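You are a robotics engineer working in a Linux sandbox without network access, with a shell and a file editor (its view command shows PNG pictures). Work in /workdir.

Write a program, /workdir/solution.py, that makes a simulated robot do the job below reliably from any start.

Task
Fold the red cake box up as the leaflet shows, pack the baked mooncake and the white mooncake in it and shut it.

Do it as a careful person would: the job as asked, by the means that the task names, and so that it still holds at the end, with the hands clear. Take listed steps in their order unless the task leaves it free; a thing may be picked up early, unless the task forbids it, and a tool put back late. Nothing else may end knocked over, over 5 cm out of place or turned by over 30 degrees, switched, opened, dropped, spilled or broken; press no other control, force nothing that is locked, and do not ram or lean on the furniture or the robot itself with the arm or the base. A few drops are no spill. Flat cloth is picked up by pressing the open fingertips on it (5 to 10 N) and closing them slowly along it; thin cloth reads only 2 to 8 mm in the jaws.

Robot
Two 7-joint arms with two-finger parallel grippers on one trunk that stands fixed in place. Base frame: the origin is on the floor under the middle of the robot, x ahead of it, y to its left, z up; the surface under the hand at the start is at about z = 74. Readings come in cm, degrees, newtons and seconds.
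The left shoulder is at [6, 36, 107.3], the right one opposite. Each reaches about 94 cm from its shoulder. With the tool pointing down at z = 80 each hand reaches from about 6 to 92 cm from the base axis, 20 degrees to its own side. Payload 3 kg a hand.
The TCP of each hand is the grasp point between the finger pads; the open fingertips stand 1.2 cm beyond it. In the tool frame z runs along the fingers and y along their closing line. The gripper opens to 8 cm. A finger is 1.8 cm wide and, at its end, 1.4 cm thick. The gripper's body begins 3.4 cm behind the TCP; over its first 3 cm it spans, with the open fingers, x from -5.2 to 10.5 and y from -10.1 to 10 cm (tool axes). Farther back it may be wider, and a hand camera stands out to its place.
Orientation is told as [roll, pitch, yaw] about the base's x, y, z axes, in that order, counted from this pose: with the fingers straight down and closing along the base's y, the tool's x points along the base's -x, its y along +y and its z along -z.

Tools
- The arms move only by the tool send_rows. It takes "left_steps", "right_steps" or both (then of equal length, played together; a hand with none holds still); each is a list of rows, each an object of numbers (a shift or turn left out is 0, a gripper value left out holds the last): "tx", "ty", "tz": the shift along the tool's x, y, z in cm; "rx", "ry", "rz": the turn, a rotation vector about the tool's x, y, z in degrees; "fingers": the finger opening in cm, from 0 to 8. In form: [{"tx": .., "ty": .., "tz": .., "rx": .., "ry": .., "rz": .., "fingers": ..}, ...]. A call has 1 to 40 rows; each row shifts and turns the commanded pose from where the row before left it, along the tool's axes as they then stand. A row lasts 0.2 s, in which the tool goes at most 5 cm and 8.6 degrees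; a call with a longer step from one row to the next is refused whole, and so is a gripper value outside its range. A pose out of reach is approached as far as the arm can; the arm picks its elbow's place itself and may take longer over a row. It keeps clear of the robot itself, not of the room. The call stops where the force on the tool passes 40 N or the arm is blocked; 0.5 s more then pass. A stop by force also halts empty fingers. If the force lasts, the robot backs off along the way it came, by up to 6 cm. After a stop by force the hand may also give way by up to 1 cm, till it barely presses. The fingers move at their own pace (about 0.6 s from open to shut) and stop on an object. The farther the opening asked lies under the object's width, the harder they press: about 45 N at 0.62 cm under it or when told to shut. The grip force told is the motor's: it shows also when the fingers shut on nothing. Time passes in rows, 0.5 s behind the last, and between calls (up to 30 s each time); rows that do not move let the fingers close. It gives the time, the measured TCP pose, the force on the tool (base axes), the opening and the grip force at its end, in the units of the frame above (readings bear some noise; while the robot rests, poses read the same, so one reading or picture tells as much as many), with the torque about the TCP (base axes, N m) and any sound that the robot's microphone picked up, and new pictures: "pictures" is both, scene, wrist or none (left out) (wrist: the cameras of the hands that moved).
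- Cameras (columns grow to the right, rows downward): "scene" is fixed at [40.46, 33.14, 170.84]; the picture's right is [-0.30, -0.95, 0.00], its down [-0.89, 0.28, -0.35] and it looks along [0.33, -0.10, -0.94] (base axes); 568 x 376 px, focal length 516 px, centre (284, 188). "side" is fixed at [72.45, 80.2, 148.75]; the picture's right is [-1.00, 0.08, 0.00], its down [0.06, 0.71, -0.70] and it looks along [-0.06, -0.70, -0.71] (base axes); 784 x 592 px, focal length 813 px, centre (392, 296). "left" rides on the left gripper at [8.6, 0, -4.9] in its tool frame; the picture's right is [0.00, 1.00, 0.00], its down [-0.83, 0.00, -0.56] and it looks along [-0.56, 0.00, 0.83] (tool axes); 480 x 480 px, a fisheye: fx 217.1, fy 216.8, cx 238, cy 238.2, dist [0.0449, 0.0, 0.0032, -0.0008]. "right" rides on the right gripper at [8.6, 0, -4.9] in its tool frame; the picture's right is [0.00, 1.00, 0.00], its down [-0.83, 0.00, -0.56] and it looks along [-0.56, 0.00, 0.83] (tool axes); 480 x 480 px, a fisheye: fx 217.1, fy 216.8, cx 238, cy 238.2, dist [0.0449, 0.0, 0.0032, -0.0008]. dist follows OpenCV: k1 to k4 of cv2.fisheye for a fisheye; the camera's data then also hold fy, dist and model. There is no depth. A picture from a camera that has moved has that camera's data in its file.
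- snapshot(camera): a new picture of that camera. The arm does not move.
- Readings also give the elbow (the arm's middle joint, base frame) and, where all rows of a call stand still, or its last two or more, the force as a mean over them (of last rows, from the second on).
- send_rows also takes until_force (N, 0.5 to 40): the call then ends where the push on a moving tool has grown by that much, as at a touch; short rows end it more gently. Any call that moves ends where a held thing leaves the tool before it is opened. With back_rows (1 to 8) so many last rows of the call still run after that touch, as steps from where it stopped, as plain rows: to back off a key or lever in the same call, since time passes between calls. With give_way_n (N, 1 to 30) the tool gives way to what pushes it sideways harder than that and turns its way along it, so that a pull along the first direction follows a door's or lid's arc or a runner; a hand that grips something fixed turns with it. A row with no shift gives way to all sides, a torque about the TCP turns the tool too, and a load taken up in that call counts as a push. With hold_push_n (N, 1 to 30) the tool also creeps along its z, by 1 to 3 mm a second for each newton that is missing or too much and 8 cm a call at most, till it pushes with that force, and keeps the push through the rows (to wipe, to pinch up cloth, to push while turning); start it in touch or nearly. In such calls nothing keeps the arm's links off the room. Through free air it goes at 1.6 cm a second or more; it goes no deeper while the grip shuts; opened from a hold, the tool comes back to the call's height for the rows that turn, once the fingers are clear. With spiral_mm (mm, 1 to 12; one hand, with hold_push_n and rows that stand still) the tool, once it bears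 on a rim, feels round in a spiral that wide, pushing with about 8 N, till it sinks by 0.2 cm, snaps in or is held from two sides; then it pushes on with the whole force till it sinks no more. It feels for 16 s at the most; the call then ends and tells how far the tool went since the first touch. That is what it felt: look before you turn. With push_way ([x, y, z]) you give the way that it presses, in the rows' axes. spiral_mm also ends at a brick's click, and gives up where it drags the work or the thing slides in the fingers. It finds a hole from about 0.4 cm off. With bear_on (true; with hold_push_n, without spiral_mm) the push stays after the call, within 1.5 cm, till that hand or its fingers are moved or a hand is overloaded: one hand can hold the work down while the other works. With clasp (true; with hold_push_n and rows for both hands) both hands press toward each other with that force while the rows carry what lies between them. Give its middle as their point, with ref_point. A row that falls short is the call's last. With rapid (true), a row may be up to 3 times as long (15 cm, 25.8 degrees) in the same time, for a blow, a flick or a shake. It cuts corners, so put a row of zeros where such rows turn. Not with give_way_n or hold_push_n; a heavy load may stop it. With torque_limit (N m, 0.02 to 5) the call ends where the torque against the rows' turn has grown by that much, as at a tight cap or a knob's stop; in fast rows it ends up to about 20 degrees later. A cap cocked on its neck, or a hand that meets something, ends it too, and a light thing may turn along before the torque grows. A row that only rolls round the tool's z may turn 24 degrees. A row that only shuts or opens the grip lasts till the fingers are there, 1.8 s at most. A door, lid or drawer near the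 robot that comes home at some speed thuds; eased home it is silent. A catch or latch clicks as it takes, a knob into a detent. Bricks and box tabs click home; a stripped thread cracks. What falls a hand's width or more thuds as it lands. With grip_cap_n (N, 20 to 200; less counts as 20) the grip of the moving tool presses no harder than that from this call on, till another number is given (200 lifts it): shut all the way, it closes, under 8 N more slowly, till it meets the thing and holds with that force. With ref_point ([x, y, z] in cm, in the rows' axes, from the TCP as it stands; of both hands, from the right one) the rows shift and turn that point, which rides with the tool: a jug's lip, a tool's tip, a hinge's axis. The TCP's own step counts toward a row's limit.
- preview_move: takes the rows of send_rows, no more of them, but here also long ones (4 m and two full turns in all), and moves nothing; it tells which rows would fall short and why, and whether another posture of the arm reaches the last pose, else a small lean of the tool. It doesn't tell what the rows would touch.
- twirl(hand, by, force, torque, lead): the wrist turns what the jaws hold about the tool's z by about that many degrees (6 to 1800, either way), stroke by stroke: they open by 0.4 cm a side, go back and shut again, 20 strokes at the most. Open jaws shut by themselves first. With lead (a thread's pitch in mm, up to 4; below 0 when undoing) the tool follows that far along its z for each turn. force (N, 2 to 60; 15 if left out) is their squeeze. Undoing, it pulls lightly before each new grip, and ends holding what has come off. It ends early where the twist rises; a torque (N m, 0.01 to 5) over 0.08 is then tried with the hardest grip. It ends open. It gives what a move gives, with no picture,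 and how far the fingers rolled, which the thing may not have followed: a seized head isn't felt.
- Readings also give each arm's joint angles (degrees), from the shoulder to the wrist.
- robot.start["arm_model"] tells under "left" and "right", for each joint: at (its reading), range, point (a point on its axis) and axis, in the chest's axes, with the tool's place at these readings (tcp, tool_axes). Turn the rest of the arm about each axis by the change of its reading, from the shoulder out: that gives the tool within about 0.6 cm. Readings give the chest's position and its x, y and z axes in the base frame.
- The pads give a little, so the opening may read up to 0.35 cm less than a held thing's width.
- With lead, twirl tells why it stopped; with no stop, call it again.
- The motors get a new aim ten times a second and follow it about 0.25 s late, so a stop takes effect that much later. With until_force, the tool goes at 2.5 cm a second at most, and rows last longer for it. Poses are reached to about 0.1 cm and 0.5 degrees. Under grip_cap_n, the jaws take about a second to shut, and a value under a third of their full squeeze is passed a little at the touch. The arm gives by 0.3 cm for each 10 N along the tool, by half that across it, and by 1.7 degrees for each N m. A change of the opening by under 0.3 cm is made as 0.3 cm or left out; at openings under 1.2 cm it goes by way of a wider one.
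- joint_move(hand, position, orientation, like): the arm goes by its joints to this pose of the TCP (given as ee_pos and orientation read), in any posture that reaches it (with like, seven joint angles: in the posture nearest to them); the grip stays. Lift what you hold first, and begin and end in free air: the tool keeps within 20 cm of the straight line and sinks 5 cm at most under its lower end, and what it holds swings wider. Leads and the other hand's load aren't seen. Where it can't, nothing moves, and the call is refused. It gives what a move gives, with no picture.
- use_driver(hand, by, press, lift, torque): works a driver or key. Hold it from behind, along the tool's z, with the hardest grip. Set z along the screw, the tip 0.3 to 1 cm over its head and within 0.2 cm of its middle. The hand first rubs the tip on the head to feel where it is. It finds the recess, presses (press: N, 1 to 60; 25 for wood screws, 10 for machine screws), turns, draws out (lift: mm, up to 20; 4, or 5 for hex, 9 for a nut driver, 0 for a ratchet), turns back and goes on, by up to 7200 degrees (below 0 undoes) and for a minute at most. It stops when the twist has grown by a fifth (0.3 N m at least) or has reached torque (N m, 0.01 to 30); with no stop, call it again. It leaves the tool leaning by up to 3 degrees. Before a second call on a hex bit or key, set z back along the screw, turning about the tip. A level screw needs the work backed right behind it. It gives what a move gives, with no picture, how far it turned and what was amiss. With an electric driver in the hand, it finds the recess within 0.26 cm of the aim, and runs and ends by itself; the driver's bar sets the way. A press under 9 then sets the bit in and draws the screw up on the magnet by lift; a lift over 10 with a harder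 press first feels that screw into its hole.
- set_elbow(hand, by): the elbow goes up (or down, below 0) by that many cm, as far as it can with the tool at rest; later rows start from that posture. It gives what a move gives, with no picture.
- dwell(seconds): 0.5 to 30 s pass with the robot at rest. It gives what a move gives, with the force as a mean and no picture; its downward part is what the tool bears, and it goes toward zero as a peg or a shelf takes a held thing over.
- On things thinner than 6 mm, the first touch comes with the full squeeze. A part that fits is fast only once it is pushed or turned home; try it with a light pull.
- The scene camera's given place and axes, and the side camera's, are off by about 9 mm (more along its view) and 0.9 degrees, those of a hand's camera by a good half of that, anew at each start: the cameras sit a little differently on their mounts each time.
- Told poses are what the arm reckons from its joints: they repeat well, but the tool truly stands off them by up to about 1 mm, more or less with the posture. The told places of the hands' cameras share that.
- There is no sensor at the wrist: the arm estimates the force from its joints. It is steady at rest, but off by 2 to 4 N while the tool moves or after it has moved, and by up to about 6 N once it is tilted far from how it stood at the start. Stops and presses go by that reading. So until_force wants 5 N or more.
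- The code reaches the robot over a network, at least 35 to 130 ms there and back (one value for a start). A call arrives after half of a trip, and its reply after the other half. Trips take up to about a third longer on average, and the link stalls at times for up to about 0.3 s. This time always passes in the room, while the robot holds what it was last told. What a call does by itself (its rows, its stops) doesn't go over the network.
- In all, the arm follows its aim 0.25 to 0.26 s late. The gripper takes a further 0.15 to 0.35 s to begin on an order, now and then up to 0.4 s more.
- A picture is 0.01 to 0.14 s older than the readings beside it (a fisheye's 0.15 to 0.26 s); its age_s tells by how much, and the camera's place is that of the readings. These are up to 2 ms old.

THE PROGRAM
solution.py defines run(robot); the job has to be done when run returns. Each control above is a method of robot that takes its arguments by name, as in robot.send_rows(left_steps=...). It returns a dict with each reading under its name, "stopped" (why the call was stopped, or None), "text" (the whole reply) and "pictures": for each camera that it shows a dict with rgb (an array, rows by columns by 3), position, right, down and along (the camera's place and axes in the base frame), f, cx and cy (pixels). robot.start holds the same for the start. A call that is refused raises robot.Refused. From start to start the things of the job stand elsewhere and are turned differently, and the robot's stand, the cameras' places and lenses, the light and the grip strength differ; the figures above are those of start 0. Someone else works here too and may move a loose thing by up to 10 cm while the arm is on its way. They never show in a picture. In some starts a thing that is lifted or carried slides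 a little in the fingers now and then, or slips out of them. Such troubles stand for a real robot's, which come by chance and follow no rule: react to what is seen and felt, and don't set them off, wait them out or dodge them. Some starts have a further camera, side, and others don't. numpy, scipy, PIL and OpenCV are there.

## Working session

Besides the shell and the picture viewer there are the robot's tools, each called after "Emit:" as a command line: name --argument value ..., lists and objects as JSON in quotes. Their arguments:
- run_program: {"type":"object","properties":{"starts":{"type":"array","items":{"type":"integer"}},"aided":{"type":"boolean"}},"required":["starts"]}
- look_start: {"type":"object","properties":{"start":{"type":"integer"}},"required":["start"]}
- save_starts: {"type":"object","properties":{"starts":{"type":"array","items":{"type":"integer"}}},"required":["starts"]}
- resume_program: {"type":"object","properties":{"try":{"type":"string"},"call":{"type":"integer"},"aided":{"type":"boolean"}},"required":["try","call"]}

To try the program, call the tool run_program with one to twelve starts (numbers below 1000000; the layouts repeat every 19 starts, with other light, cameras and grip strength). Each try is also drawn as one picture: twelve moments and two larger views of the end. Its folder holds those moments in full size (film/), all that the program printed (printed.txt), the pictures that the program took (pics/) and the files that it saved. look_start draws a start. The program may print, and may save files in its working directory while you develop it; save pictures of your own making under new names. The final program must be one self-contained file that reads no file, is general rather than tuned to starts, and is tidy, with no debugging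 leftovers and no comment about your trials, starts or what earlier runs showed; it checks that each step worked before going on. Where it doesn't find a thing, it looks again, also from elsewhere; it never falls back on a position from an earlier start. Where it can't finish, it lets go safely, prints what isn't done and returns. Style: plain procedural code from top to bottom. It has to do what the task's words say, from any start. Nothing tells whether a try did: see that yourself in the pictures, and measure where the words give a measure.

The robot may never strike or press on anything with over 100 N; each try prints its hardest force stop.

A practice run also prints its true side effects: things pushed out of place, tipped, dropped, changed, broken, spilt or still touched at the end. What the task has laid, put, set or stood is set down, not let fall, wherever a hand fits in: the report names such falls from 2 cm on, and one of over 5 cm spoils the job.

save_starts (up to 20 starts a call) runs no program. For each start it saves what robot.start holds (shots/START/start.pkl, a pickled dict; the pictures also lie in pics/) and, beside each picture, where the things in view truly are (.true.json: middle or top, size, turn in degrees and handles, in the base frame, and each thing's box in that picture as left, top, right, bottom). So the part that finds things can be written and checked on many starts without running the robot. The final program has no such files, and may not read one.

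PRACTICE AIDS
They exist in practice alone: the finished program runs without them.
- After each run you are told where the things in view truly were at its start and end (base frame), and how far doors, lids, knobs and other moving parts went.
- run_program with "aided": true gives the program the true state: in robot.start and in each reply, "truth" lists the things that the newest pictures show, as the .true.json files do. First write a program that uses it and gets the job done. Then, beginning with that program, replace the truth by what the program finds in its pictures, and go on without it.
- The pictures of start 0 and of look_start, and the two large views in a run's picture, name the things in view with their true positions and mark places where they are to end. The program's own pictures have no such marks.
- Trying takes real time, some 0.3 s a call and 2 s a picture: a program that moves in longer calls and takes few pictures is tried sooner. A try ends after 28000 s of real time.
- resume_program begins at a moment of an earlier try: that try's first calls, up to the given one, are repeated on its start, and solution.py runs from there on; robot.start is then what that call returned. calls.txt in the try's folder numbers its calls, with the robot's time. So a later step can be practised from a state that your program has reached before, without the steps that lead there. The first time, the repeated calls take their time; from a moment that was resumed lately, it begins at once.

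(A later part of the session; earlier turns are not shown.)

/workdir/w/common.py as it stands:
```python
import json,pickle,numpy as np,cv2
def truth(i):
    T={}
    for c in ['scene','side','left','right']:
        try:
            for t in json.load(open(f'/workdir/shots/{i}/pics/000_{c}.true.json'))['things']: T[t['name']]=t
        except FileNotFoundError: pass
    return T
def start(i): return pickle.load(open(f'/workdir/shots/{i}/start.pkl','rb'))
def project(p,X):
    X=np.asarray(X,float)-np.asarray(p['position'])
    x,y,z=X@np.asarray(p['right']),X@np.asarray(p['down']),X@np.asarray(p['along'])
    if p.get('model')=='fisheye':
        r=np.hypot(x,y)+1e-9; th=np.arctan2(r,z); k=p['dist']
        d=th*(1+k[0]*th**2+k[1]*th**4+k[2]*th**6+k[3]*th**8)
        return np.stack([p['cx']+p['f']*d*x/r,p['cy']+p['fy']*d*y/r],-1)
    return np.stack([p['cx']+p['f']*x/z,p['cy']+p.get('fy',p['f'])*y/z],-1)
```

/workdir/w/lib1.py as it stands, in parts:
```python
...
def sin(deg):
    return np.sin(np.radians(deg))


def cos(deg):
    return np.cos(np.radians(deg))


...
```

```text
truly, parts that move: red cake box right lid wing turns from 90 (shut) to 0 (open) degrees: 0 at the start, 0 to 0 on the way, 0 at the end; red cake box right back ear turns from 90 (shut) to 0 (open) degrees: 0 at the start, 0 to 0 on the way, 0 at the end; red cake box lid turns from 90 (shut) to 0 (open) degrees: -0 at the start, -0 to -0 on the way, -0 at the end; red cake box left side turns from 90 (shut) to 0 (open) degrees: 0 at the start, 0 to 0 on the way, 0 at the end; red cake box right side turns from 90 (shut) to 0 (open) degrees: 0 at the start, 0 to 0 on the way, 0 at the end; red cake box lid flap turns from 90 (shut) to 0 (open) degrees: 0 at the start, 0 to 0 on the way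, 0 at the end; red cake box left front ear turns from 90 (shut) to 0 (open) degrees: -0 at the start, -0 to -0 on the way, -0 at the end; red cake box back wall turns from 90 (shut) to 0 (open) degrees: -0 at the start, -0 to -0 on the way, -0 at the end
left 180 True 4.5
     left [ 21   7  15 115  -2  59   2] elbow [ 16  30 138] wrist [ 46   7 125] swivel 2
     right [  3 -35   0 148   0  67   3] elbow [ -5 -37 138] wrist [ 33 -35 131] swivel -0
left 90 True 7.5
     left [ 13  15  20 105  -6  62 -90] elbow [ 20  30 136] wrist [ 51   8 125] swivel 5
     right [  3 -35   0 148   0  67   3] elbow [ -5 -37 138] wrist [ 33 -35 131] swivel -0
left 20 True 10.1
     left [  10   23   29   96  -12   65 -154] elbow [ 24  29 134] wrist [ 53   5 125] swivel 11
     right [  3 -35   0 148   0  67   3] elbow [ -5 -37 138] wrist [ 33 -35 131] swivel -0
right 180 True 17.9
     left [-16 -36  17 148  11  68  -6] elbow [ -5  30 137] wrist [ 33  33 131] swivel -13
     right [ 19   7  17 115  -2  59   2] elbow [ 16 -30 138] wrist [ 46  -8 125] swivel 2
right 270 True 20.9
     left [-16 -36  17 148  11  68  -6] elbow [ -5  30 137] wrist [ 33  33 131] swivel -13
     right [ 11  14  22 106  -6  61 -90] elbow [ 20 -30 136] wrist [ 51  -9 125] swivel 6
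right 340 True 23.5
     left [-16 -36  17 148  11  68  -6] elbow [ -5  30 137] wrist [ 33  33 131] swivel -13
     right [   8   22   31   96  -13   65 -154] elbow [ 24 -29 134] wrist [ 53  -5 125] swivel 12

start 3: the program ran to its end; ended at 31 s after 17 calls; force stops 0; side effects: none; picture: runs/042_start3/film.png
truly, at the start (base frame, cm): red cake box middle [59.9, 14.1, 74.1], turned 117.0 degrees; baked mooncake middle [85.0, 38.8, 76.1], turned 113.0 degrees; red cake box inside top [59.7, 14.0, 74.3], turned 117.0 degrees; white mooncake middle [85.5, 29.8, 76.1], turned 113.0 degrees; red cake box left lid wing middle [48.3, -2.9, 74.1], turned to 0.0 degrees (shut 90.0, open 0.0); red cake box left back ear middle [56.8, 0.2, 74.1], turned to 0.0 degrees (shut 90.0, open 0.0); red cake box lid middle [44.1, 6.2, 74.1], turned to -0.0 degrees (shut 90.0, open 0.0); red cake box lid flap middle [36.9, 2.6, 74.1], turned to 0.0 degrees (shut 90.0, open 0.0); red cake box back wall middle [51.8, 10.0, 74.1], turned to -0.0 degrees (shut 90.0, open 0.0); red cake box left side middle [64.8, 4.2, 74.1], turned to 0.0 degrees (shut 90.0, open 0.0); red cake box right lid wing middle [39.4, 15.0, 74.1], turned to 0.0 degrees (shut 90.0, open 0.0); red cake box right back ear middle [46.9, 19.9, 74.1], turned to 0.0 degrees (shut 90.0, open 0.0); red cake box left front ear middle [73.1, 8.3, 74.1], turned to -0.0 degrees (shut 90.0, open 0.0); red cake box right side middle [54.9, 24.0, 74.1], turned to 0.0 degrees (shut 90.0, open 0.0); red cake box front wall middle [68.0, 18.2, 74.1], turned to -0.0 degrees (shut 90.0, open 0.0); cake box leaflet middle [84.4, -1.9, 87.3], turned -137.0 degrees
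truly, at the end (base frame, cm): red cake box middle [59.9, 14.1, 74.1], turned 117.0 degrees; baked mooncake middle [85.0, 38.8, 76.1], turned 113.0 degrees; red cake box inside top [59.7, 14.0, 74.3], turned 117.0 degrees; white mooncake middle [85.5, 29.8, 76.1], turned 113.0 degrees; red cake box left lid wing middle [48.3, -2.9, 74.1], turned to 0.0 degrees (shut 90.0, open 0.0); red cake box lid flap middle [36.9, 2.6, 74.1], turned to 0.0 degrees (shut 90.0, open 0.0); red cake box right side middle [54.9, 24.0, 74.1], turned to 0.0 degrees (shut 90.0, open 0.0); red cake box right back ear middle [46.9, 19.9, 74.1], turned to 0.0 degrees (shut 90.0, open 0.0); red cake box left back ear middle [56.8, 0.2, 74.1], turned to 0.0 degrees (shut 90.0, open 0.0)
truly, parts that move: red cake box left lid wing turns from 90 (shut) to 0 (open) degrees: 0 at the start, 0 to 0 on the way, 0 at the end; red cake box left back ear turns from 90 (shut) to 0 (open) degrees: 0 at the start, 0 to 0 on the way, 0 at the end; red cake box lid turns from 90 (shut) to 0 (open) degrees: -0 at the start, -0 to -0 on the way, -0 at the end; red cake box lid flap turns from 90 (shut) to 0 (open) degrees: 0 at the start, 0 to 0 on the way, 0 at the end; red cake box back wall turns from 90 (shut) to 0 (open) degrees: -0 at the start, -0 to -0 on the way, -0 at the end; red cake box left side turns from 90 (shut) to 0 (open) degrees: 0 at the start, 0 to 0 on the way, 0 at the end; red cake box right lid wing turns from 90 (shut) to 0 (open) degrees: 0 at the start, 0 to 0 on the way, 0 at the end; red cake box right back ear turns from 90 (shut) to 0 (open) degrees: 0 at the start, 0 to 0 on the way, 0 at the end
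left 180 True 5.7
     left [ 15  -5  11 129   1  56  -1] elbow [ 11  33 139] wrist [ 44  17 125] swivel -1
     right [ 25 -30  -3 144  -2  66  23] elbow [ -2 -40 139] wrist [ 34 -26 131] swivel 2
left 90 True 8.7
     left [ 14   2   8 120   0  57 -94] elbow [ 15  33 139] wrist [ 49  19 125] swivel 0
     right [ 25 -30  -3 144  -2  66  23] elbow [ -2 -40 139] wrist [ 34 -26 131] swivel 2
left 20 True 12.1
     left [  13    9   12  112   -2   59 -160] elbow [ 18  31 137] wrist [ 52  15 125] swivel 2
     right [ 25 -30  -3 144  -2  66  23] elbow [ -2 -40 139] wrist [ 34 -26 131] swivel 2
right 180 True 19.9
     left [-20 -32   4 146   2  67 -18] elbow [ -3  32 138] wrist [ 34  43 131] swivel -3
     right [37 19  8 98 -3 64  2] elbow [ 20 -24 134] wrist [ 46   3 125] swivel 3
right 270 True 22.9
     left [-20 -32   4 146   2  67 -18] elbow [ -3  32 138] wrist [ 34  43 131] swivel -3
     right [ 28  28  16  86  -8  68 -89] elbow [ 24 -24 132] wrist [ 52   3 125] swivel 8
right 340 True 25.6
     left [-20 -32   4 146   2  67 -18] elbow [ -3  32 138] wrist [ 34  43 131] swivel -3
     right [  24   38   27   72  -17   74 -153] elbow [ 27 -22 128] wrist [ 54   7 125] swivel 17

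start 4: the program ran to its end; ended at 31 s after 17 calls; force stops 0; side effects: none; picture: runs/042_start4/film.png
truly, at the start (base frame, cm): red cake box middle [59.8, -20.6, 74.1], turned 71.0 degrees; baked mooncake middle [86.9, -19.0, 76.1], turned 99.0 degrees; red cake box inside top [59.7, -20.5, 74.3], turned 71.0 degrees; white mooncake middle [85.2, -27.8, 76.1], turned 99.0 degrees; cake box leaflet middle [57.9, -48.3, 87.3], turned -174.0 degrees; red cake box left side middle [56.3, -31.1, 74.1], turned to 0.0 degrees (shut 90.0, open 0.0); red cake box left front ear middle [65.0, -34.0, 74.1], turned to -0.0 degrees (shut 90.0, open 0.0); red cake box left back ear middle [47.7, -28.2, 74.1], turned to 0.0 degrees (shut 90.0, open 0.0); red cake box front wall middle [68.4, -23.5, 74.1], turned to -0.0 degrees (shut 90.0, open 0.0); red cake box left lid wing middle [39.6, -24.3, 74.1], turned to 0.0 degrees (shut 90.0, open 0.0); red cake box wall top middle [71.0, -24.4, 74.1], turned to -0.0 degrees (shut 90.0, open 0.0); red cake box back wall middle [51.2, -17.7, 74.1], turned to -0.0 degrees (shut 90.0, open 0.0); red cake box inner wall middle [73.6, -25.3, 74.1], turned to 0.0 degrees (shut 90.0, open 0.0); red cake box right lid wing middle [46.1, -5.4, 74.1], turned to 0.0 degrees (shut 90.0, open 0.0); red cake box lid flap middle [35.5, -12.3, 74.1], turned to 0.0 degrees (shut 90.0, open 0.0); red cake box lid middle [43.1, -14.9, 74.1], turned to -0.0 degrees (shut 90.0, open 0.0)
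truly, at the end (base frame, cm): red cake box middle [59.8, -20.6, 74.1], turned 71.0 degrees; baked mooncake middle [86.9, -19.0, 76.1], turned 99.0 degrees; red cake box inside top [59.7, -20.5, 74.3], turned 71.0 degrees; white mooncake middle [85.2, -27.8, 76.1], turned 99.0 degrees; cake box leaflet middle [57.9, -48.3, 87.3], turned -174.0 degrees; red cake box right lid wing middle [46.1, -5.4, 74.1], turned to 0.0 degrees (shut 90.0, open 0.0); red cake box left back ear middle [47.7, -28.2, 74.1], turned to 0.0 degrees (shut 90.0, open 0.0); red cake box right back ear middle [54.8, -7.2, 74.1], turned to 0.0 degrees (shut 90.0, open 0.0); red cake box left side middle [56.3, -31.1, 74.1], turned to 0.0 degrees (shut 90.0, open 0.0)
truly, parts that move: red cake box left side turns from 90 (shut) to 0 (open) degrees: 0 at the start, 0 to 0 on the way, 0 at the end; red cake box left front ear turns from 90 (shut) to 0 (open) degrees: -0 at the start, -0 to -0 on the way, -0 at the end; red cake box left back ear turns from 90 (shut) to 0 (open) degrees: 0 at the start, 0 to 0 on the way, 0 at the end; red cake box front wall turns from 90 (shut) to 0 (open) degrees: -0 at the start, -0 to -0 on the way, -0 at the end; red cake box left lid wing turns from 90 (shut) to 0 (open) degrees: 0 at the start, 0 to 0 on the way, 0 at the end; red cake box wall top turns from 90 (shut) to 0 (open) degrees: -0 at the start, -0 to -0 on the way, -0 at the end; red cake box back wall turns from 90 (shut) to 0 (open) degrees: -0 at the start, -0 to -0 on the way, -0 at the end; red cake box inner wall turns from 90 (shut) to 0 (open) degrees: 0 at the start, 0 to 0 on the way, 0 at the end
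left 180 True 4.9
     left [40 29 11 83 -6 69  3] elbow [ 22  20 131] wrist [ 47  -9 125] swivel 5
     right [-13 -28 -11 142  -6  66 -20] elbow [ -2 -36 139] wrist [ 34 -50 131] swivel 6
left 90 True 8.0
     left [ 30  40  23  68 -15  76 -86] elbow [ 27  20 127] wrist [ 53  -9 125] swivel 15
     right [-13 -28 -11 142  -6  66 -20] elbow [ -2 -36 139] wrist [ 34 -50 131] swivel 6
left 20 True 10.6
     left [  33   54   31   45  -25   86 -153] elbow [ 28  16 120] wrist [ 54 -14 125] swivel 26
     right [-13 -28 -11 142  -6  66 -20] elbow [ -2 -36 139] wrist [ 34 -50 131] swivel 6
right 180 True 19.5
     left [ 11 -25  17 139   8  66  23] elbow [ -1  35 139] wrist [ 34  18 131] swivel -9
     right [  6 -10  13 134   3  55  -2] elbow [  8 -34 140] wrist [ 43 -23 125] swivel -2
right 270 True 22.7
     left [ 11 -25  17 139   8  66  23] elbow [ -1  35 139] wrist [ 34  18 131] swivel -9
     right [  9  -2   6 126   0  56 -95] elbow [ 13 -34 139] wrist [ 48 -25 125] swivel -0
right 340 True 25.3
     left [ 11 -25  17 139   8  66  23] elbow [ -1  35 139] wrist [ 34  18 131] swivel -9
     right [  10    3    8  119    0   58 -161] elbow [ 16 -33 138] wrist [ 51 -22 125] swivel 0

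start 5: the program ran to its end; ended at 34 s after 17 calls; force stops 0; side effects: none; picture: runs/042_start5/film.png
truly, at the start (base frame, cm): red cake box middle [53.9, -1.3, 74.1], turned 69.0 degrees; baked mooncake middle [89.2, -12.7, 76.1], turned -70.0 degrees; red cake box inside top [53.7, -1.2, 74.3], turned 69.0 degrees; white mooncake middle [89.2, -3.7, 76.1], turned -70.0 degrees; red cake box right back ear middle [49.5, 12.3, 74.1], turned to 0.0 degrees (shut 90.0, open 0.0); red cake box right side middle [57.9, 9.0, 74.1], turned to 0.0 degrees (shut 90.0, open 0.0); red cake box right lid wing middle [40.8, 14.5, 74.1], turned to 0.0 degrees (shut 90.0, open 0.0); red cake box back wall middle [45.4, 2.0, 74.1], turned to -0.0 degrees (shut 90.0, open 0.0); red cake box right front ear middle [66.5, 5.6, 74.1], turned to -0.0 degrees (shut 90.0, open 0.0); cake box leaflet middle [65.9, -42.0, 87.3], turned 178.0 degrees; red cake box lid middle [37.5, 5.1, 74.1], turned to -0.0 degrees (shut 90.0, open 0.0); red cake box left front ear middle [58.5, -15.0, 74.1], turned to -0.0 degrees (shut 90.0, open 0.0); red cake box front wall middle [62.3, -4.6, 74.1], turned to -0.0 degrees (shut 90.0, open 0.0); red cake box wall top middle [64.9, -5.6, 74.1], turned to -0.0 degrees (shut 90.0, open 0.0); red cake box lid flap middle [29.9, 8.1, 74.1], turned to 0.0 degrees (shut 90.0, open 0.0); red cake box left side middle [49.9, -11.6, 74.1], turned to -0.0 degrees (shut 90.0, open 0.0)
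truly, at the end (base frame, cm): red cake box middle [53.9, -1.3, 74.1], turned 69.0 degrees; baked mooncake middle [89.2, -12.7, 76.1], turned -70.0 degrees; red cake box inside top [53.7, -1.2, 74.3], turned 69.0 degrees; white mooncake middle [89.2, -3.7, 76.1], turned -70.0 degrees; cake box leaflet middle [65.9, -42.0, 87.3], turned 178.0 degrees; red cake box right lid wing middle [40.8, 14.5, 74.1], turned to 0.0 degrees (shut 90.0, open 0.0); red cake box left side middle [49.9, -11.6, 74.1], turned to -0.0 degrees (shut 90.0, open 0.0); red cake box right back ear middle [49.5, 12.3, 74.1], turned to 0.0 degrees (shut 90.0, open 0.0); red cake box left front ear middle [58.5, -15.0, 74.1], turned to -0.0 degrees (shut 90.0, open 0.0); red cake box left back ear middle [41.5, -8.3, 74.1], turned to 0.0 degrees (shut 90.0, open 0.0)
truly, parts that move: red cake box right back ear turns from 90 (shut) to 0 (open) degrees: 0 at the start, 0 to 0 on the way, 0 at the end; red cake box right side turns from 90 (shut) to 0 (open) degrees: 0 at the start, 0 to 0 on the way, 0 at the end; red cake box right lid wing turns from 90 (shut) to 0 (open) degrees: 0 at the start, 0 to 0 on the way, 0 at the end; red cake box back wall turns from 90 (shut) to 0 (open) degrees: -0 at the start, -0 to -0 on the way, -0 at the end; red cake box right front ear turns from 90 (shut) to 0 (open) degrees: -0 at the start, -0 to -0 on the way, -0 at the end; red cake box lid turns from 90 (shut) to 0 (open) degrees: -0 at the start, -0 to -0 on the way, -0 at the end; red cake box left front ear turns from 90 (shut) to 0 (open) degrees: -0 at the start, -0 to -0 on the way, -0 at the end; red cake box front wall turns from 90 (shut) to 0 (open) degrees: -0 at the start, -0 to -0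 on the way, -0 at the end
left 180 True 6.3
     left [ 27  -3  12 127   0  56  -1] elbow [ 11  31 139] wrist [ 39   9 125] swivel -1
     right [  6 -35  -1 148  -1  67   5] elbow [ -5 -37 138] wrist [ 33 -34 131] swivel 1
left 90 True 10.2
     left [ 24   4  11 118  -1  58 -93] elbow [ 15  30 138] wrist [ 45   9 125] swivel 1
     right [  6 -35  -1 148  -1  67   5] elbow [ -5 -37 138] wrist [ 33 -34 131] swivel 1
left 20 True 12.9
     left [  22   10   17  110   -3   60 -159] elbow [ 18  29 137] wrist [ 46   5 125] swivel 3
     right [  6 -35  -1 148  -1  67   5] elbow [ -5 -37 138] wrist [ 33 -34 131] swivel 1
right 180 True 21.5
     left [ -8 -35   9 148   5  68  -2] elbow [ -5  33 138] wrist [ 33  34 131] swivel -7
     right [ 23  -2  17 126   1  56   0] elbow [ 11 -31 139] wrist [ 39  -8 125] swivel -1
right 270 True 24.8
     left [ -8 -35   9 148   5  68  -2] elbow [ -5  33 138] wrist [ 33  34 131] swivel -7
     right [ 20   5  16 117  -2  58 -93] elbow [ 15 -30 138] wrist [ 45  -8 125] swivel 1
right 340 True 28.2
     left [ -8 -35   9 148   5  68  -2] elbow [ -5  33 138] wrist [ 33  34 131] swivel -7
     right [  18   12   22  109   -5   60 -158] elbow [ 18 -29 137] wrist [ 46  -4 125] swivel 5

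start 6: the program ran to its end; ended at 33 s after 17 calls; force stops 0; side effects: none; picture: runs/042_start6/film.png
truly, at the start (base frame, cm): red cake box middle [49.7, -12.6, 74.2], turned -78.0 degrees; baked mooncake middle [88.5, -14.0, 76.1], turned -73.0 degrees; red cake box inside top [49.9, -12.5, 74.3], turned -78.0 degrees; white mooncake middle [88.9, -5.0, 76.1], turned -73.0 degrees; cake box leaflet middle [63.2, -40.8, 87.3], turned 168.0 degrees; red cake box right front ear middle [43.1, -25.4, 74.2], turned to -0.0 degrees (shut 90.0, open 0.0); red cake box right side middle [52.1, -23.4, 74.2], turned to 0.0 degrees (shut 90.0, open 0.0); red cake box front wall middle [40.8, -14.5, 74.2], turned to -0.0 degrees (shut 90.0, open 0.0); red cake box right back ear middle [60.9, -21.4, 74.1], turned to 0.0 degrees (shut 90.0, open 0.0); red cake box wall top middle [38.2, -15.1, 74.2], turned to 0.0 degrees (shut 90.0, open 0.0); red cake box left back ear middle [56.1, 0.2, 74.1], turned to 0.0 degrees (shut 90.0, open 0.0); red cake box inner wall middle [35.5, -15.7, 74.2], turned to 0.0 degrees (shut 90.0, open 0.0); red cake box left lid wing middle [65.0, 1.0, 74.2], turned to 0.0 degrees (shut 90.0, open 0.0); red cake box left side middle [47.3, -1.8, 74.2], turned to 0.0 degrees (shut 90.0, open 0.0); red cake box back wall middle [58.6, -10.6, 74.1], turned to 0.0 degrees (shut 90.0, open 0.0); red cake box right lid wing middle [69.3, -18.5, 74.2], turned to 0.0 degrees (shut 90.0, open 0.0)
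truly, at the end (base frame, cm): red cake box middle [49.7, -12.6, 74.2], turned -78.0 degrees; baked mooncake middle [88.5, -14.0, 76.1], turned -73.0 degrees; red cake box inside top [49.9, -12.5, 74.3], turned -78.0 degrees; white mooncake middle [88.9, -5.0, 76.1], turned -73.0 degrees; cake box leaflet middle [63.2, -40.8, 87.3], turned 168.0 degrees; red cake box right front ear middle [43.1, -25.4, 74.2], turned to -0.0 degrees (shut 90.0, open 0.0); red cake box right side middle [52.1, -23.4, 74.2], turned to 0.0 degrees (shut 90.0, open 0.0); red cake box left side middle [47.3, -1.8, 74.2], turned to 0.0 degrees (shut 90.0, open 0.0); red cake box left back ear middle [56.1, 0.2, 74.1], turned to 0.0 degrees (shut 90.0, open 0.0); red cake box left front ear middle [38.3, -3.8, 74.2], turned to -0.0 degrees (shut 90.0, open 0.0)
truly, parts that move: red cake box right front ear turns from 90 (shut) to 0 (open) degrees: -0 at the start, -0 to -0 on the way, -0 at the end; red cake box right side turns from 90 (shut) to 0 (open) degrees: 0 at the start, 0 to 0 on the way, 0 at the end; red cake box front wall turns from 90 (shut) to 0 (open) degrees: -0 at the start, -0 to -0 on the way, -0 at the end; red cake box right back ear turns from 90 (shut) to 0 (open) degrees: 0 at the start, 0 to 0 on the way, 0 at the end; red cake box wall top turns from 90 (shut) to 0 (open) degrees: 0 at the start, 0 to 0 on the way, 0 at the end; red cake box left back ear turns from 90 (shut) to 0 (open) degrees: 0 at the start, 0 to 0 on the way, 0 at the end; red cake box inner wall turns from 90 (shut) to 0 (open) degrees: 0 at the start, 0 to 0 on the way, 0 at the end; red cake box left lid wing turns from 90 (shut) to 0 (open) degrees: 0 at the start, 0 to 0 on the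 way, 0 at the end
left 180 True 6.0
     left [ 30  18  16 100  -6  62   3] elbow [ 20  25 135] wrist [ 46  -2 125] swivel 5
     right [ -5 -33  -9 146  -5  67 -10] elbow [ -4 -36 138] wrist [ 33 -44 131] swivel 6
left 90 True 9.8
     left [ 20  27  26  88 -13  68 -86] elbow [ 25  25 132] wrist [ 52  -2 125] swivel 12
     right [ -5 -33  -9 146  -5  67 -10] elbow [ -4 -36 138] wrist [ 33 -44 131] swivel 6
left 20 True 12.4
     left [  18   38   36   76  -22   74 -150] elbow [ 28  24 128] wrist [ 53  -6 125] swivel 22
     right [ -5 -33  -9 146  -5  67 -10] elbow [ -4 -36 138] wrist [ 33 -44 131] swivel 6
right 180 True 21.0
     left [ -5 -33  23 144  13  68   9] elbow [ -4  32 138] wrist [ 33  24 131] swivel -15
     right [ 14  -6  12 130   2  55  -1] elbow [ 10 -33 140] wrist [ 43 -17 125] swivel -1
right 270 True 24.0
     left [ -5 -33  23 144  13  68   9] elbow [ -4  32 138] wrist [ 33  24 131] swivel -15
     right [ 14   1   9 122   0  57 -94] elbow [ 14 -33 139] wrist [ 48 -18 125] swivel 0
right 340 True 26.6
     left [ -5 -33  23 144  13  68   9] elbow [ -4  32 138] wrist [ 33  24 131] swivel -15
     right [  13    8   13  114   -2   59 -160] elbow [ 17 -31 138] wrist [ 51 -15 125] swivel 2

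start 7: the program ran to its end; ended at 34 s after 17 calls; force stops 0; side effects: none; picture: runs/042_start7/film.png
truly, at the start (base frame, cm): red cake box middle [52.7, 6.2, 74.1], turned 80.0 degrees; baked mooncake middle [88.5, -6.2, 76.1], turned -31.0 degrees; red cake box inside top [52.5, 6.2, 74.3], turned 80.0 degrees; white mooncake middle [82.8, 0.8, 76.1], turned -31.0 degrees; cake box leaflet middle [57.8, -31.5, 87.3], turned -177.0 degrees; red cake box right back ear middle [45.8, 18.7, 74.1], turned to 0.0 degrees (shut 90.0, open 0.0); red cake box right lid wing middle [36.9, 19.3, 74.1], turned to 0.0 degrees (shut 90.0, open 0.0); red cake box right side middle [54.7, 17.1, 74.1], turned to -0.0 degrees (shut 90.0, open 0.0); red cake box left front ear middle [59.8, -6.3, 74.1], turned to -0.0 degrees (shut 90.0, open 0.0); red cake box back wall middle [43.7, 7.9, 74.1], turned to -0.0 degrees (shut 90.0, open 0.0); red cake box left side middle [50.7, -4.7, 74.1], turned to -0.0 degrees (shut 90.0, open 0.0); red cake box lid middle [35.3, 9.4, 74.1], turned to -0.0 degrees (shut 90.0, open 0.0); red cake box right front ear middle [63.8, 15.4, 74.1], turned to -0.0 degrees (shut 90.0, open 0.0); red cake box lid flap middle [27.4, 10.9, 74.1], turned to -0.0 degrees (shut 90.0, open 0.0); red cake box left back ear middle [41.8, -3.0, 74.1], turned to 0.0 degrees (shut 90.0, open 0.0); red cake box wall top middle [64.3, 4.1, 74.1], turned to -0.0 degrees (shut 90.0, open 0.0)
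truly, at the end (base frame, cm): red cake box middle [52.7, 6.2, 74.1], turned 80.0 degrees; baked mooncake middle [88.5, -6.2, 76.1], turned -31.0 degrees; red cake box inside top [52.5, 6.2, 74.3], turned 80.0 degrees; white mooncake middle [82.8, 0.8, 76.1], turned -31.0 degrees; cake box leaflet middle [57.8, -31.5, 87.3], turned -177.0 degrees; red cake box right lid wing middle [36.9, 19.3, 74.1], turned to 0.0 degrees (shut 90.0, open 0.0); red cake box right back ear middle [45.8, 18.7, 74.1], turned to 0.0 degrees (shut 90.0, open 0.0); red cake box left side middle [50.7, -4.7, 74.1], turned to -0.0 degrees (shut 90.0, open 0.0); red cake box left back ear middle [41.8, -3.0, 74.1], turned to 0.0 degrees (shut 90.0, open 0.0); red cake box right side middle [54.7, 17.1, 74.1], turned to -0.0 degrees (shut 90.0, open 0.0)
truly, parts that move: red cake box right back ear turns from 90 (shut) to 0 (open) degrees: 0 at the start, 0 to 0 on the way, 0 at the end; red cake box right lid wing turns from 90 (shut) to 0 (open) degrees: 0 at the start, 0 to 0 on the way, 0 at the end; red cake box right side turns from 90 (shut) to 0 (open) degrees: -0 at the start, -0 to -0 on the way, -0 at the end; red cake box left front ear turns from 90 (shut) to 0 (open) degrees: -0 at the start, -0 to -0 on the way, -0 at the end; red cake box back wall turns from 90 (shut) to 0 (open) degrees: -0 at the start, -0 to -0 on the way, -0 at the end; red cake box left side turns from 90 (shut) to 0 (open) degrees: -0 at the start, -0 to -0 on the way, -0 at the end; red cake box lid turns from 90 (shut) to 0 (open) degrees: -0 at the start, -0 to -0 on the way, -0 at the end; red cake box right front ear turns from 90 (shut) to 0 (open) degrees: -0 at the start, -0 to -0 on the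 way, -0 at the end
left 180 True 5.1
     left [ 20 -12  14 136   4  55  -2] elbow [  7  34 140] wrist [ 37  14 125] swivel -3
     right [ 10 -33   3 146   2  67  12] elbow [ -4 -37 138] wrist [ 33 -29 131] swivel -2
left 90 True 8.5
     left [ 24  -4   6 128   0  56 -95] elbow [ 11  33 139] wrist [ 42  15 125] swivel -1
     right [ 10 -33   3 146   2  67  12] elbow [ -4 -37 138] wrist [ 33 -29 131] swivel -2
left 20 True 11.2
     left [  26    2    8  121    0   57 -162] elbow [ 14  31 139] wrist [ 44  11 125] swivel 0
     right [ 10 -33   3 146   2  67  12] elbow [ -4 -37 138] wrist [ 33 -29 131] swivel -2
right 180 True 20.1
     left [-14 -34   5 147   3  67 -11] elbow [ -5  33 138] wrist [ 33  39 131] swivel -4
     right [ 26   4  20 119  -2  58   1] elbow [ 14 -29 138] wrist [ 39  -2 125] swivel 1
right 270 True 24.0
     left [-14 -34   5 147   3  67 -11] elbow [ -5  33 138] wrist [ 33  39 131] swivel -4
     right [ 20  12  23 109  -5  60 -90] elbow [ 18 -28 137] wrist [ 45  -2 125] swivel 5
right 340 True 26.9
     left [-14 -34   5 147   3  67 -11] elbow [ -5  33 138] wrist [ 33  39 131] swivel -4
     right [  17   20   31  100  -11   63 -154] elbow [ 21 -27 135] wrist [ 46   2 125] swivel 11

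start 8: the program ran to its end; ended at 30 s after 17 calls; force stops 0; side effects: none; picture: runs/042_start8/film.png
truly, at the start (base frame, cm): red cake box middle [54.8, -1.6, 74.1], turned 118.0 degrees; baked mooncake middle [89.1, 4.6, 76.1], turned 85.0 degrees; red cake box inside top [54.7, -1.6, 74.3], turned 118.0 degrees; white mooncake middle [85.3, -3.6, 76.1], turned 85.0 degrees; cake box leaflet middle [57.5, -33.3, 87.3], turned -166.0 degrees; red cake box left back ear middle [52.1, -15.6, 74.1], turned to 0.0 degrees (shut 90.0, open 0.0); red cake box left side middle [60.0, -11.3, 74.1], turned to 0.0 degrees (shut 90.0, open 0.0); red cake box left lid wing middle [43.7, -18.8, 74.1], turned to 0.0 degrees (shut 90.0, open 0.0); red cake box left front ear middle [68.2, -7.0, 74.1], turned to -0.0 degrees (shut 90.0, open 0.0); red cake box right front ear middle [57.8, 12.5, 74.1], turned to -0.0 degrees (shut 90.0, open 0.0); red cake box right side middle [49.6, 8.2, 74.1], turned to 0.0 degrees (shut 90.0, open 0.0); red cake box back wall middle [46.8, -5.9, 74.1], turned to -0.0 degrees (shut 90.0, open 0.0); red cake box lid middle [39.3, -9.9, 74.1], turned to -0.0 degrees (shut 90.0, open 0.0); red cake box front wall middle [62.8, 2.7, 74.1], turned to -0.0 degrees (shut 90.0, open 0.0); red cake box wall top middle [65.2, 4.0, 74.1], turned to -0.0 degrees (shut 90.0, open 0.0); red cake box inner wall middle [67.6, 5.3, 74.1], turned to 0.0 degrees (shut 90.0, open 0.0)
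truly, at the end (base frame, cm): red cake box middle [54.8, -1.6, 74.1], turned 118.0 degrees; baked mooncake middle [89.1, 4.6, 76.1], turned 85.0 degrees; red cake box inside top [54.7, -1.6, 74.3], turned 118.0 degrees; white mooncake middle [85.3, -3.6, 76.1], turned 85.0 degrees; cake box leaflet middle [57.5, -33.3, 87.3], turned -166.0 degrees; red cake box left lid wing middle [43.7, -18.8, 74.1], turned to 0.0 degrees (shut 90.0, open 0.0); red cake box right side middle [49.6, 8.2, 74.1], turned to 0.0 degrees (shut 90.0, open 0.0); red cake box right front ear middle [57.8, 12.5, 74.1], turned to -0.0 degrees (shut 90.0, open 0.0); red cake box left back ear middle [52.1, -15.6, 74.1], turned to 0.0 degrees (shut 90.0, open 0.0); red cake box right back ear middle [41.7, 3.9, 74.1], turned to 0.0 degrees (shut 90.0, open 0.0); red cake box lid flap middle [32.1, -13.7, 74.1], turned to 0.0 degrees (shut 90.0, open 0.0)
truly, parts that move: red cake box left back ear turns from 90 (shut) to 0 (open) degrees: 0 at the start, 0 to 0 on the way, 0 at the end; red cake box left side turns from 90 (shut) to 0 (open) degrees: 0 at the start, 0 to 0 on the way, 0 at the end; red cake box left lid wing turns from 90 (shut) to 0 (open) degrees: 0 at the start, 0 to 0 on the way, 0 at the end; red cake box left front ear turns from 90 (shut) to 0 (open) degrees: -0 at the start, -0 to -0 on the way, -0 at the end; red cake box right front ear turns from 90 (shut) to 0 (open) degrees: -0 at the start, -0 to -0 on the way, -0 at the end; red cake box right side turns from 90 (shut) to 0 (open) degrees: 0 at the start, 0 to 0 on the way, 0 at the end; red cake box back wall turns from 90 (shut) to 0 (open) degrees: -0 at the start, -0 to -0 on the way, -0 at the end;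 red cake box lid turns from 90 (shut) to 0 (open) degrees: -0 at the start, -0 to -0 on the way, -0 at the end
left 180 True 4.7
     left [ 21   4  21 119  -2  58   2] elbow [ 14  30 138] wrist [ 41   5 125] swivel 1
     right [  0 -35  -3 148  -2  67  -1] elbow [ -5 -36 138] wrist [ 33 -38 131] swivel 2
left 90 True 7.7
     left [ 15  11  24 110  -5  60 -90] elbow [ 18  29 137] wrist [ 46   5 125] swivel 5
     right [  0 -35  -3 148  -2  67  -1] elbow [ -5 -37 138] wrist [ 33 -38 131] swivel 2
left 20 True 10.3
     left [  12   19   32  101  -11   63 -154] elbow [ 22  28 135] wrist [ 48   1 125] swivel 11
     right [  0 -35  -3 148  -2  67  -1] elbow [ -5 -37 138] wrist [ 33 -38 131] swivel 2
right 180 True 18.2
     left [-15 -37  22 147  14  69  -3] elbow [ -6  30 137] wrist [ 33  30 131] swivel -17
     right [ 19  -5  16 129   2  56  -1] elbow [ 10 -32 139] wrist [ 40 -11 125] swivel -1
right 270 True 21.2
     left [-15 -37  22 147  14  69  -3] elbow [ -6  30 137] wrist [ 33  30 131] swivel -17
     right [ 18   2  13 121   0  57 -94] elbow [ 14 -31 139] wrist [ 45 -12 125] swivel 1
right 340 True 23.8
     left [-15 -37  22 147  14  69  -3] elbow [ -6  30 137] wrist [ 33  30 131] swivel -17
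     right [  17    8   18  113   -3   59 -160] elbow [ 17 -30 137] wrist [ 47  -8 125] swivel 3

start 9: the program ran to its end; ended at 31 s after 17 calls; force stops 0; side effects: none; picture: runs/042_start9/film.png
truly, at the start (base frame, cm): red cake box middle [60.4, 0.0, 74.1], turned 105.0 degrees; baked mooncake middle [86.7, -4.7, 76.1], turned 81.0 degrees; red cake box inside top [60.2, -0.1, 74.3], turned 105.0 degrees; white mooncake middle [82.3, -12.6, 76.1], turned 81.0 degrees; cake box leaflet middle [61.2, -39.7, 87.3], turned -174.0 degrees; red cake box left back ear middle [54.6, -13.0, 74.1], turned to 0.0 degrees (shut 90.0, open 0.0); red cake box left lid wing middle [45.7, -14.3, 74.1], turned to 0.0 degrees (shut 90.0, open 0.0); red cake box left side middle [63.3, -10.7, 74.1], turned to 0.0 degrees (shut 90.0, open 0.0); red cake box right side middle [57.5, 10.7, 74.1], turned to 0.0 degrees (shut 90.0, open 0.0); red cake box right front ear middle [66.5, 13.0, 74.1], turned to -0.0 degrees (shut 90.0, open 0.0); red cake box right back ear middle [48.8, 8.3, 74.1], turned to 0.0 degrees (shut 90.0, open 0.0); red cake box left front ear middle [72.2, -8.3, 74.1], turned to -0.0 degrees (shut 90.0, open 0.0); red cake box back wall middle [51.6, -2.4, 74.1], turned to -0.0 degrees (shut 90.0, open 0.0); red cake box lid middle [43.4, -4.6, 74.1], turned to -0.0 degrees (shut 90.0, open 0.0); red cake box front wall middle [69.2, 2.3, 74.1], turned to -0.0 degrees (shut 90.0, open 0.0); red cake box wall top middle [71.8, 3.0, 74.1], turned to -0.0 degrees (shut 90.0, open 0.0)
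truly, at the end (base frame, cm): red cake box middle [60.4, 0.0, 74.1], turned 105.0 degrees; baked mooncake middle [86.7, -4.7, 76.1], turned 81.0 degrees; red cake box inside top [60.2, -0.1, 74.3], turned 105.0 degrees; white mooncake middle [82.3, -12.6, 76.1], turned 81.0 degrees; cake box leaflet middle [61.2, -39.7, 87.3], turned -174.0 degrees; red cake box left lid wing middle [45.7, -14.3, 74.1], turned to 0.0 degrees (shut 90.0, open 0.0); red cake box right back ear middle [48.8, 8.3, 74.1], turned to 0.0 degrees (shut 90.0, open 0.0); red cake box left back ear middle [54.6, -13.0, 74.1], turned to 0.0 degrees (shut 90.0, open 0.0); red cake box right side middle [57.5, 10.7, 74.1], turned to 0.0 degrees (shut 90.0, open 0.0)
truly, parts that move: red cake box left back ear turns from 90 (shut) to 0 (open) degrees: 0 at the start, 0 to 0 on the way, 0 at the end; red cake box left lid wing turns from 90 (shut) to 0 (open) degrees: 0 at the start, 0 to 0 on the way, 0 at the end; red cake box left side turns from 90 (shut) to 0 (open) degrees: 0 at the start, 0 to 0 on the way, 0 at the end; red cake box right side turns from 90 (shut) to 0 (open) degrees: 0 at the start, 0 to 0 on the way, 0 at the end; red cake box right front ear turns from 90 (shut) to 0 (open) degrees: -0 at the start, -0 to -0 on the way, -0 at the end; red cake box right back ear turns from 90 (shut) to 0 (open) degrees: 0 at the start, 0 to 0 on the way, 0 at the end; red cake box left front ear turns from 90 (shut) to 0 (open) degrees: -0 at the start, -0 to -0 on the way, -0 at the end; red cake box back wall turns from 90 (shut) to 0 (open) degrees: -0 at the start, -0 to -0 on the way, -0 at the end
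left 180 True 5.6
     left [ 21   8  16 114  -3  59   2] elbow [ 16  30 138] wrist [ 46   7 125] swivel 2
     right [  3 -35  -1 148  -1  67   2] elbow [ -5 -37 138] wrist [ 33 -36 131] swivel 1
left 90 True 9.3
     left [ 13  15  22 104  -7  62 -89] elbow [ 21  29 136] wrist [ 51   7 125] swivel 6
     right [  3 -35  -1 148  -1  67   2] elbow [ -5 -37 138] wrist [ 33 -36 131] swivel 1
left 20 True 11.9
     left [  10   24   31   94  -13   66 -153] elbow [ 24  29 133] wrist [ 53   3 125] swivel 13
     right [  3 -35  -1 148  -1  67   2] elbow [ -5 -37 138] wrist [ 33 -36 131] swivel 1
right 180 True 19.7
     left [-16 -37  18 147  12  68  -5] elbow [ -5  30 137] wrist [ 33  32 131] swivel -14
     right [ 19   5  16 117  -2  58   1] elbow [ 15 -30 138] wrist [ 45  -9 125] swivel 1
right 270 True 22.7
     left [-16 -37  18 147  12  68  -5] elbow [ -5  30 137] wrist [ 33  32 131] swivel -14
     right [ 12  12  20 108  -5  61 -91] elbow [ 19 -30 136] wrist [ 51 -10 125] swivel 5
right 340 True 25.3
     left [-16 -37  18 147  12  68  -5] elbow [ -5  30 137] wrist [ 33  32 131] swivel -14
     right [   9   20   28   99  -11   64 -154] elbow [ 23 -29 134] wrist [ 53  -6 125] swivel 10
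```

```bash
cd /workdir; ls -l --time-style=full-iso runs/*/printed.txt | tail -10 | cut -c25-
```

```text
 1208 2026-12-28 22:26:26.400591158 +0000 runs/042_start0/printed.txt
 1211 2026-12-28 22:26:04.416592145 +0000 runs/042_start1/printed.txt
 1212 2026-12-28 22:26:23.368591294 +0000 runs/042_start2/printed.txt
 1199 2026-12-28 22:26:20.404591427 +0000 runs/042_start3/printed.txt
 1201 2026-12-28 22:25:58.640592404 +0000 runs/042_start4/printed.txt
 1207 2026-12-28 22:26:07.120592024 +0000 runs/042_start5/printed.txt
 1210 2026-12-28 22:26:04.896592123 +0000 runs/042_start6/printed.txt
 1210 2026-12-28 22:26:25.032591219 +0000 runs/042_start7/printed.txt
 1209 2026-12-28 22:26:43.404590394 +0000 runs/042_start8/printed.txt
 1209 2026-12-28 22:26:44.324590353 +0000 runs/042_start9/printed.txt
```

```bash
cd /workdir
ls runs/042_start4/pics; python - <<'E'
import sys; sys.path.insert(0,'w')
from common import *
import numpy as np, cv2, glob, json
i=4
fs=sorted(glob.glob(f'runs/042_start{i}/pics/*_right.png'))
f=fs[-2]; p=json.load(open(f[:-3]+'json')); im=cv2.imread(f)
b=truth(i)['red cake box']; a=np.radians(b['yaw']-90); u=np.array([np.cos(a),np.sin(a),0]); v=np.array([-u[1],u[0],0]); c=np.array([*b['centre'][:2],74.3])
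k=36
U,V=np.meshgrid(np.arange(-30*k,20*k)/k,np.arange(15*k,-15*k,-1)/k)
px=project(p,c+U[...,None]*u+V[...,None]*v).astype(np.float32)
out=cv2.remap(im,px[...,0]-0.5,px[...,1]-0.5,cv2.INTER_CUBIC)
cv2.imwrite('w/v.png',out)
E
```

```text
000_left.json
000_left.png
000_right.json
000_right.png
000_scene.json
000_scene.png
000_side.json
000_side.png
004_left.json
004_left.png
007_left.json
007_left.png
009_left.json
009_left.png
013_right.json
013_right.png
016_right.json
016_right.png
018_right.json
018_right.png
021_scene.json
021_scene.png
```

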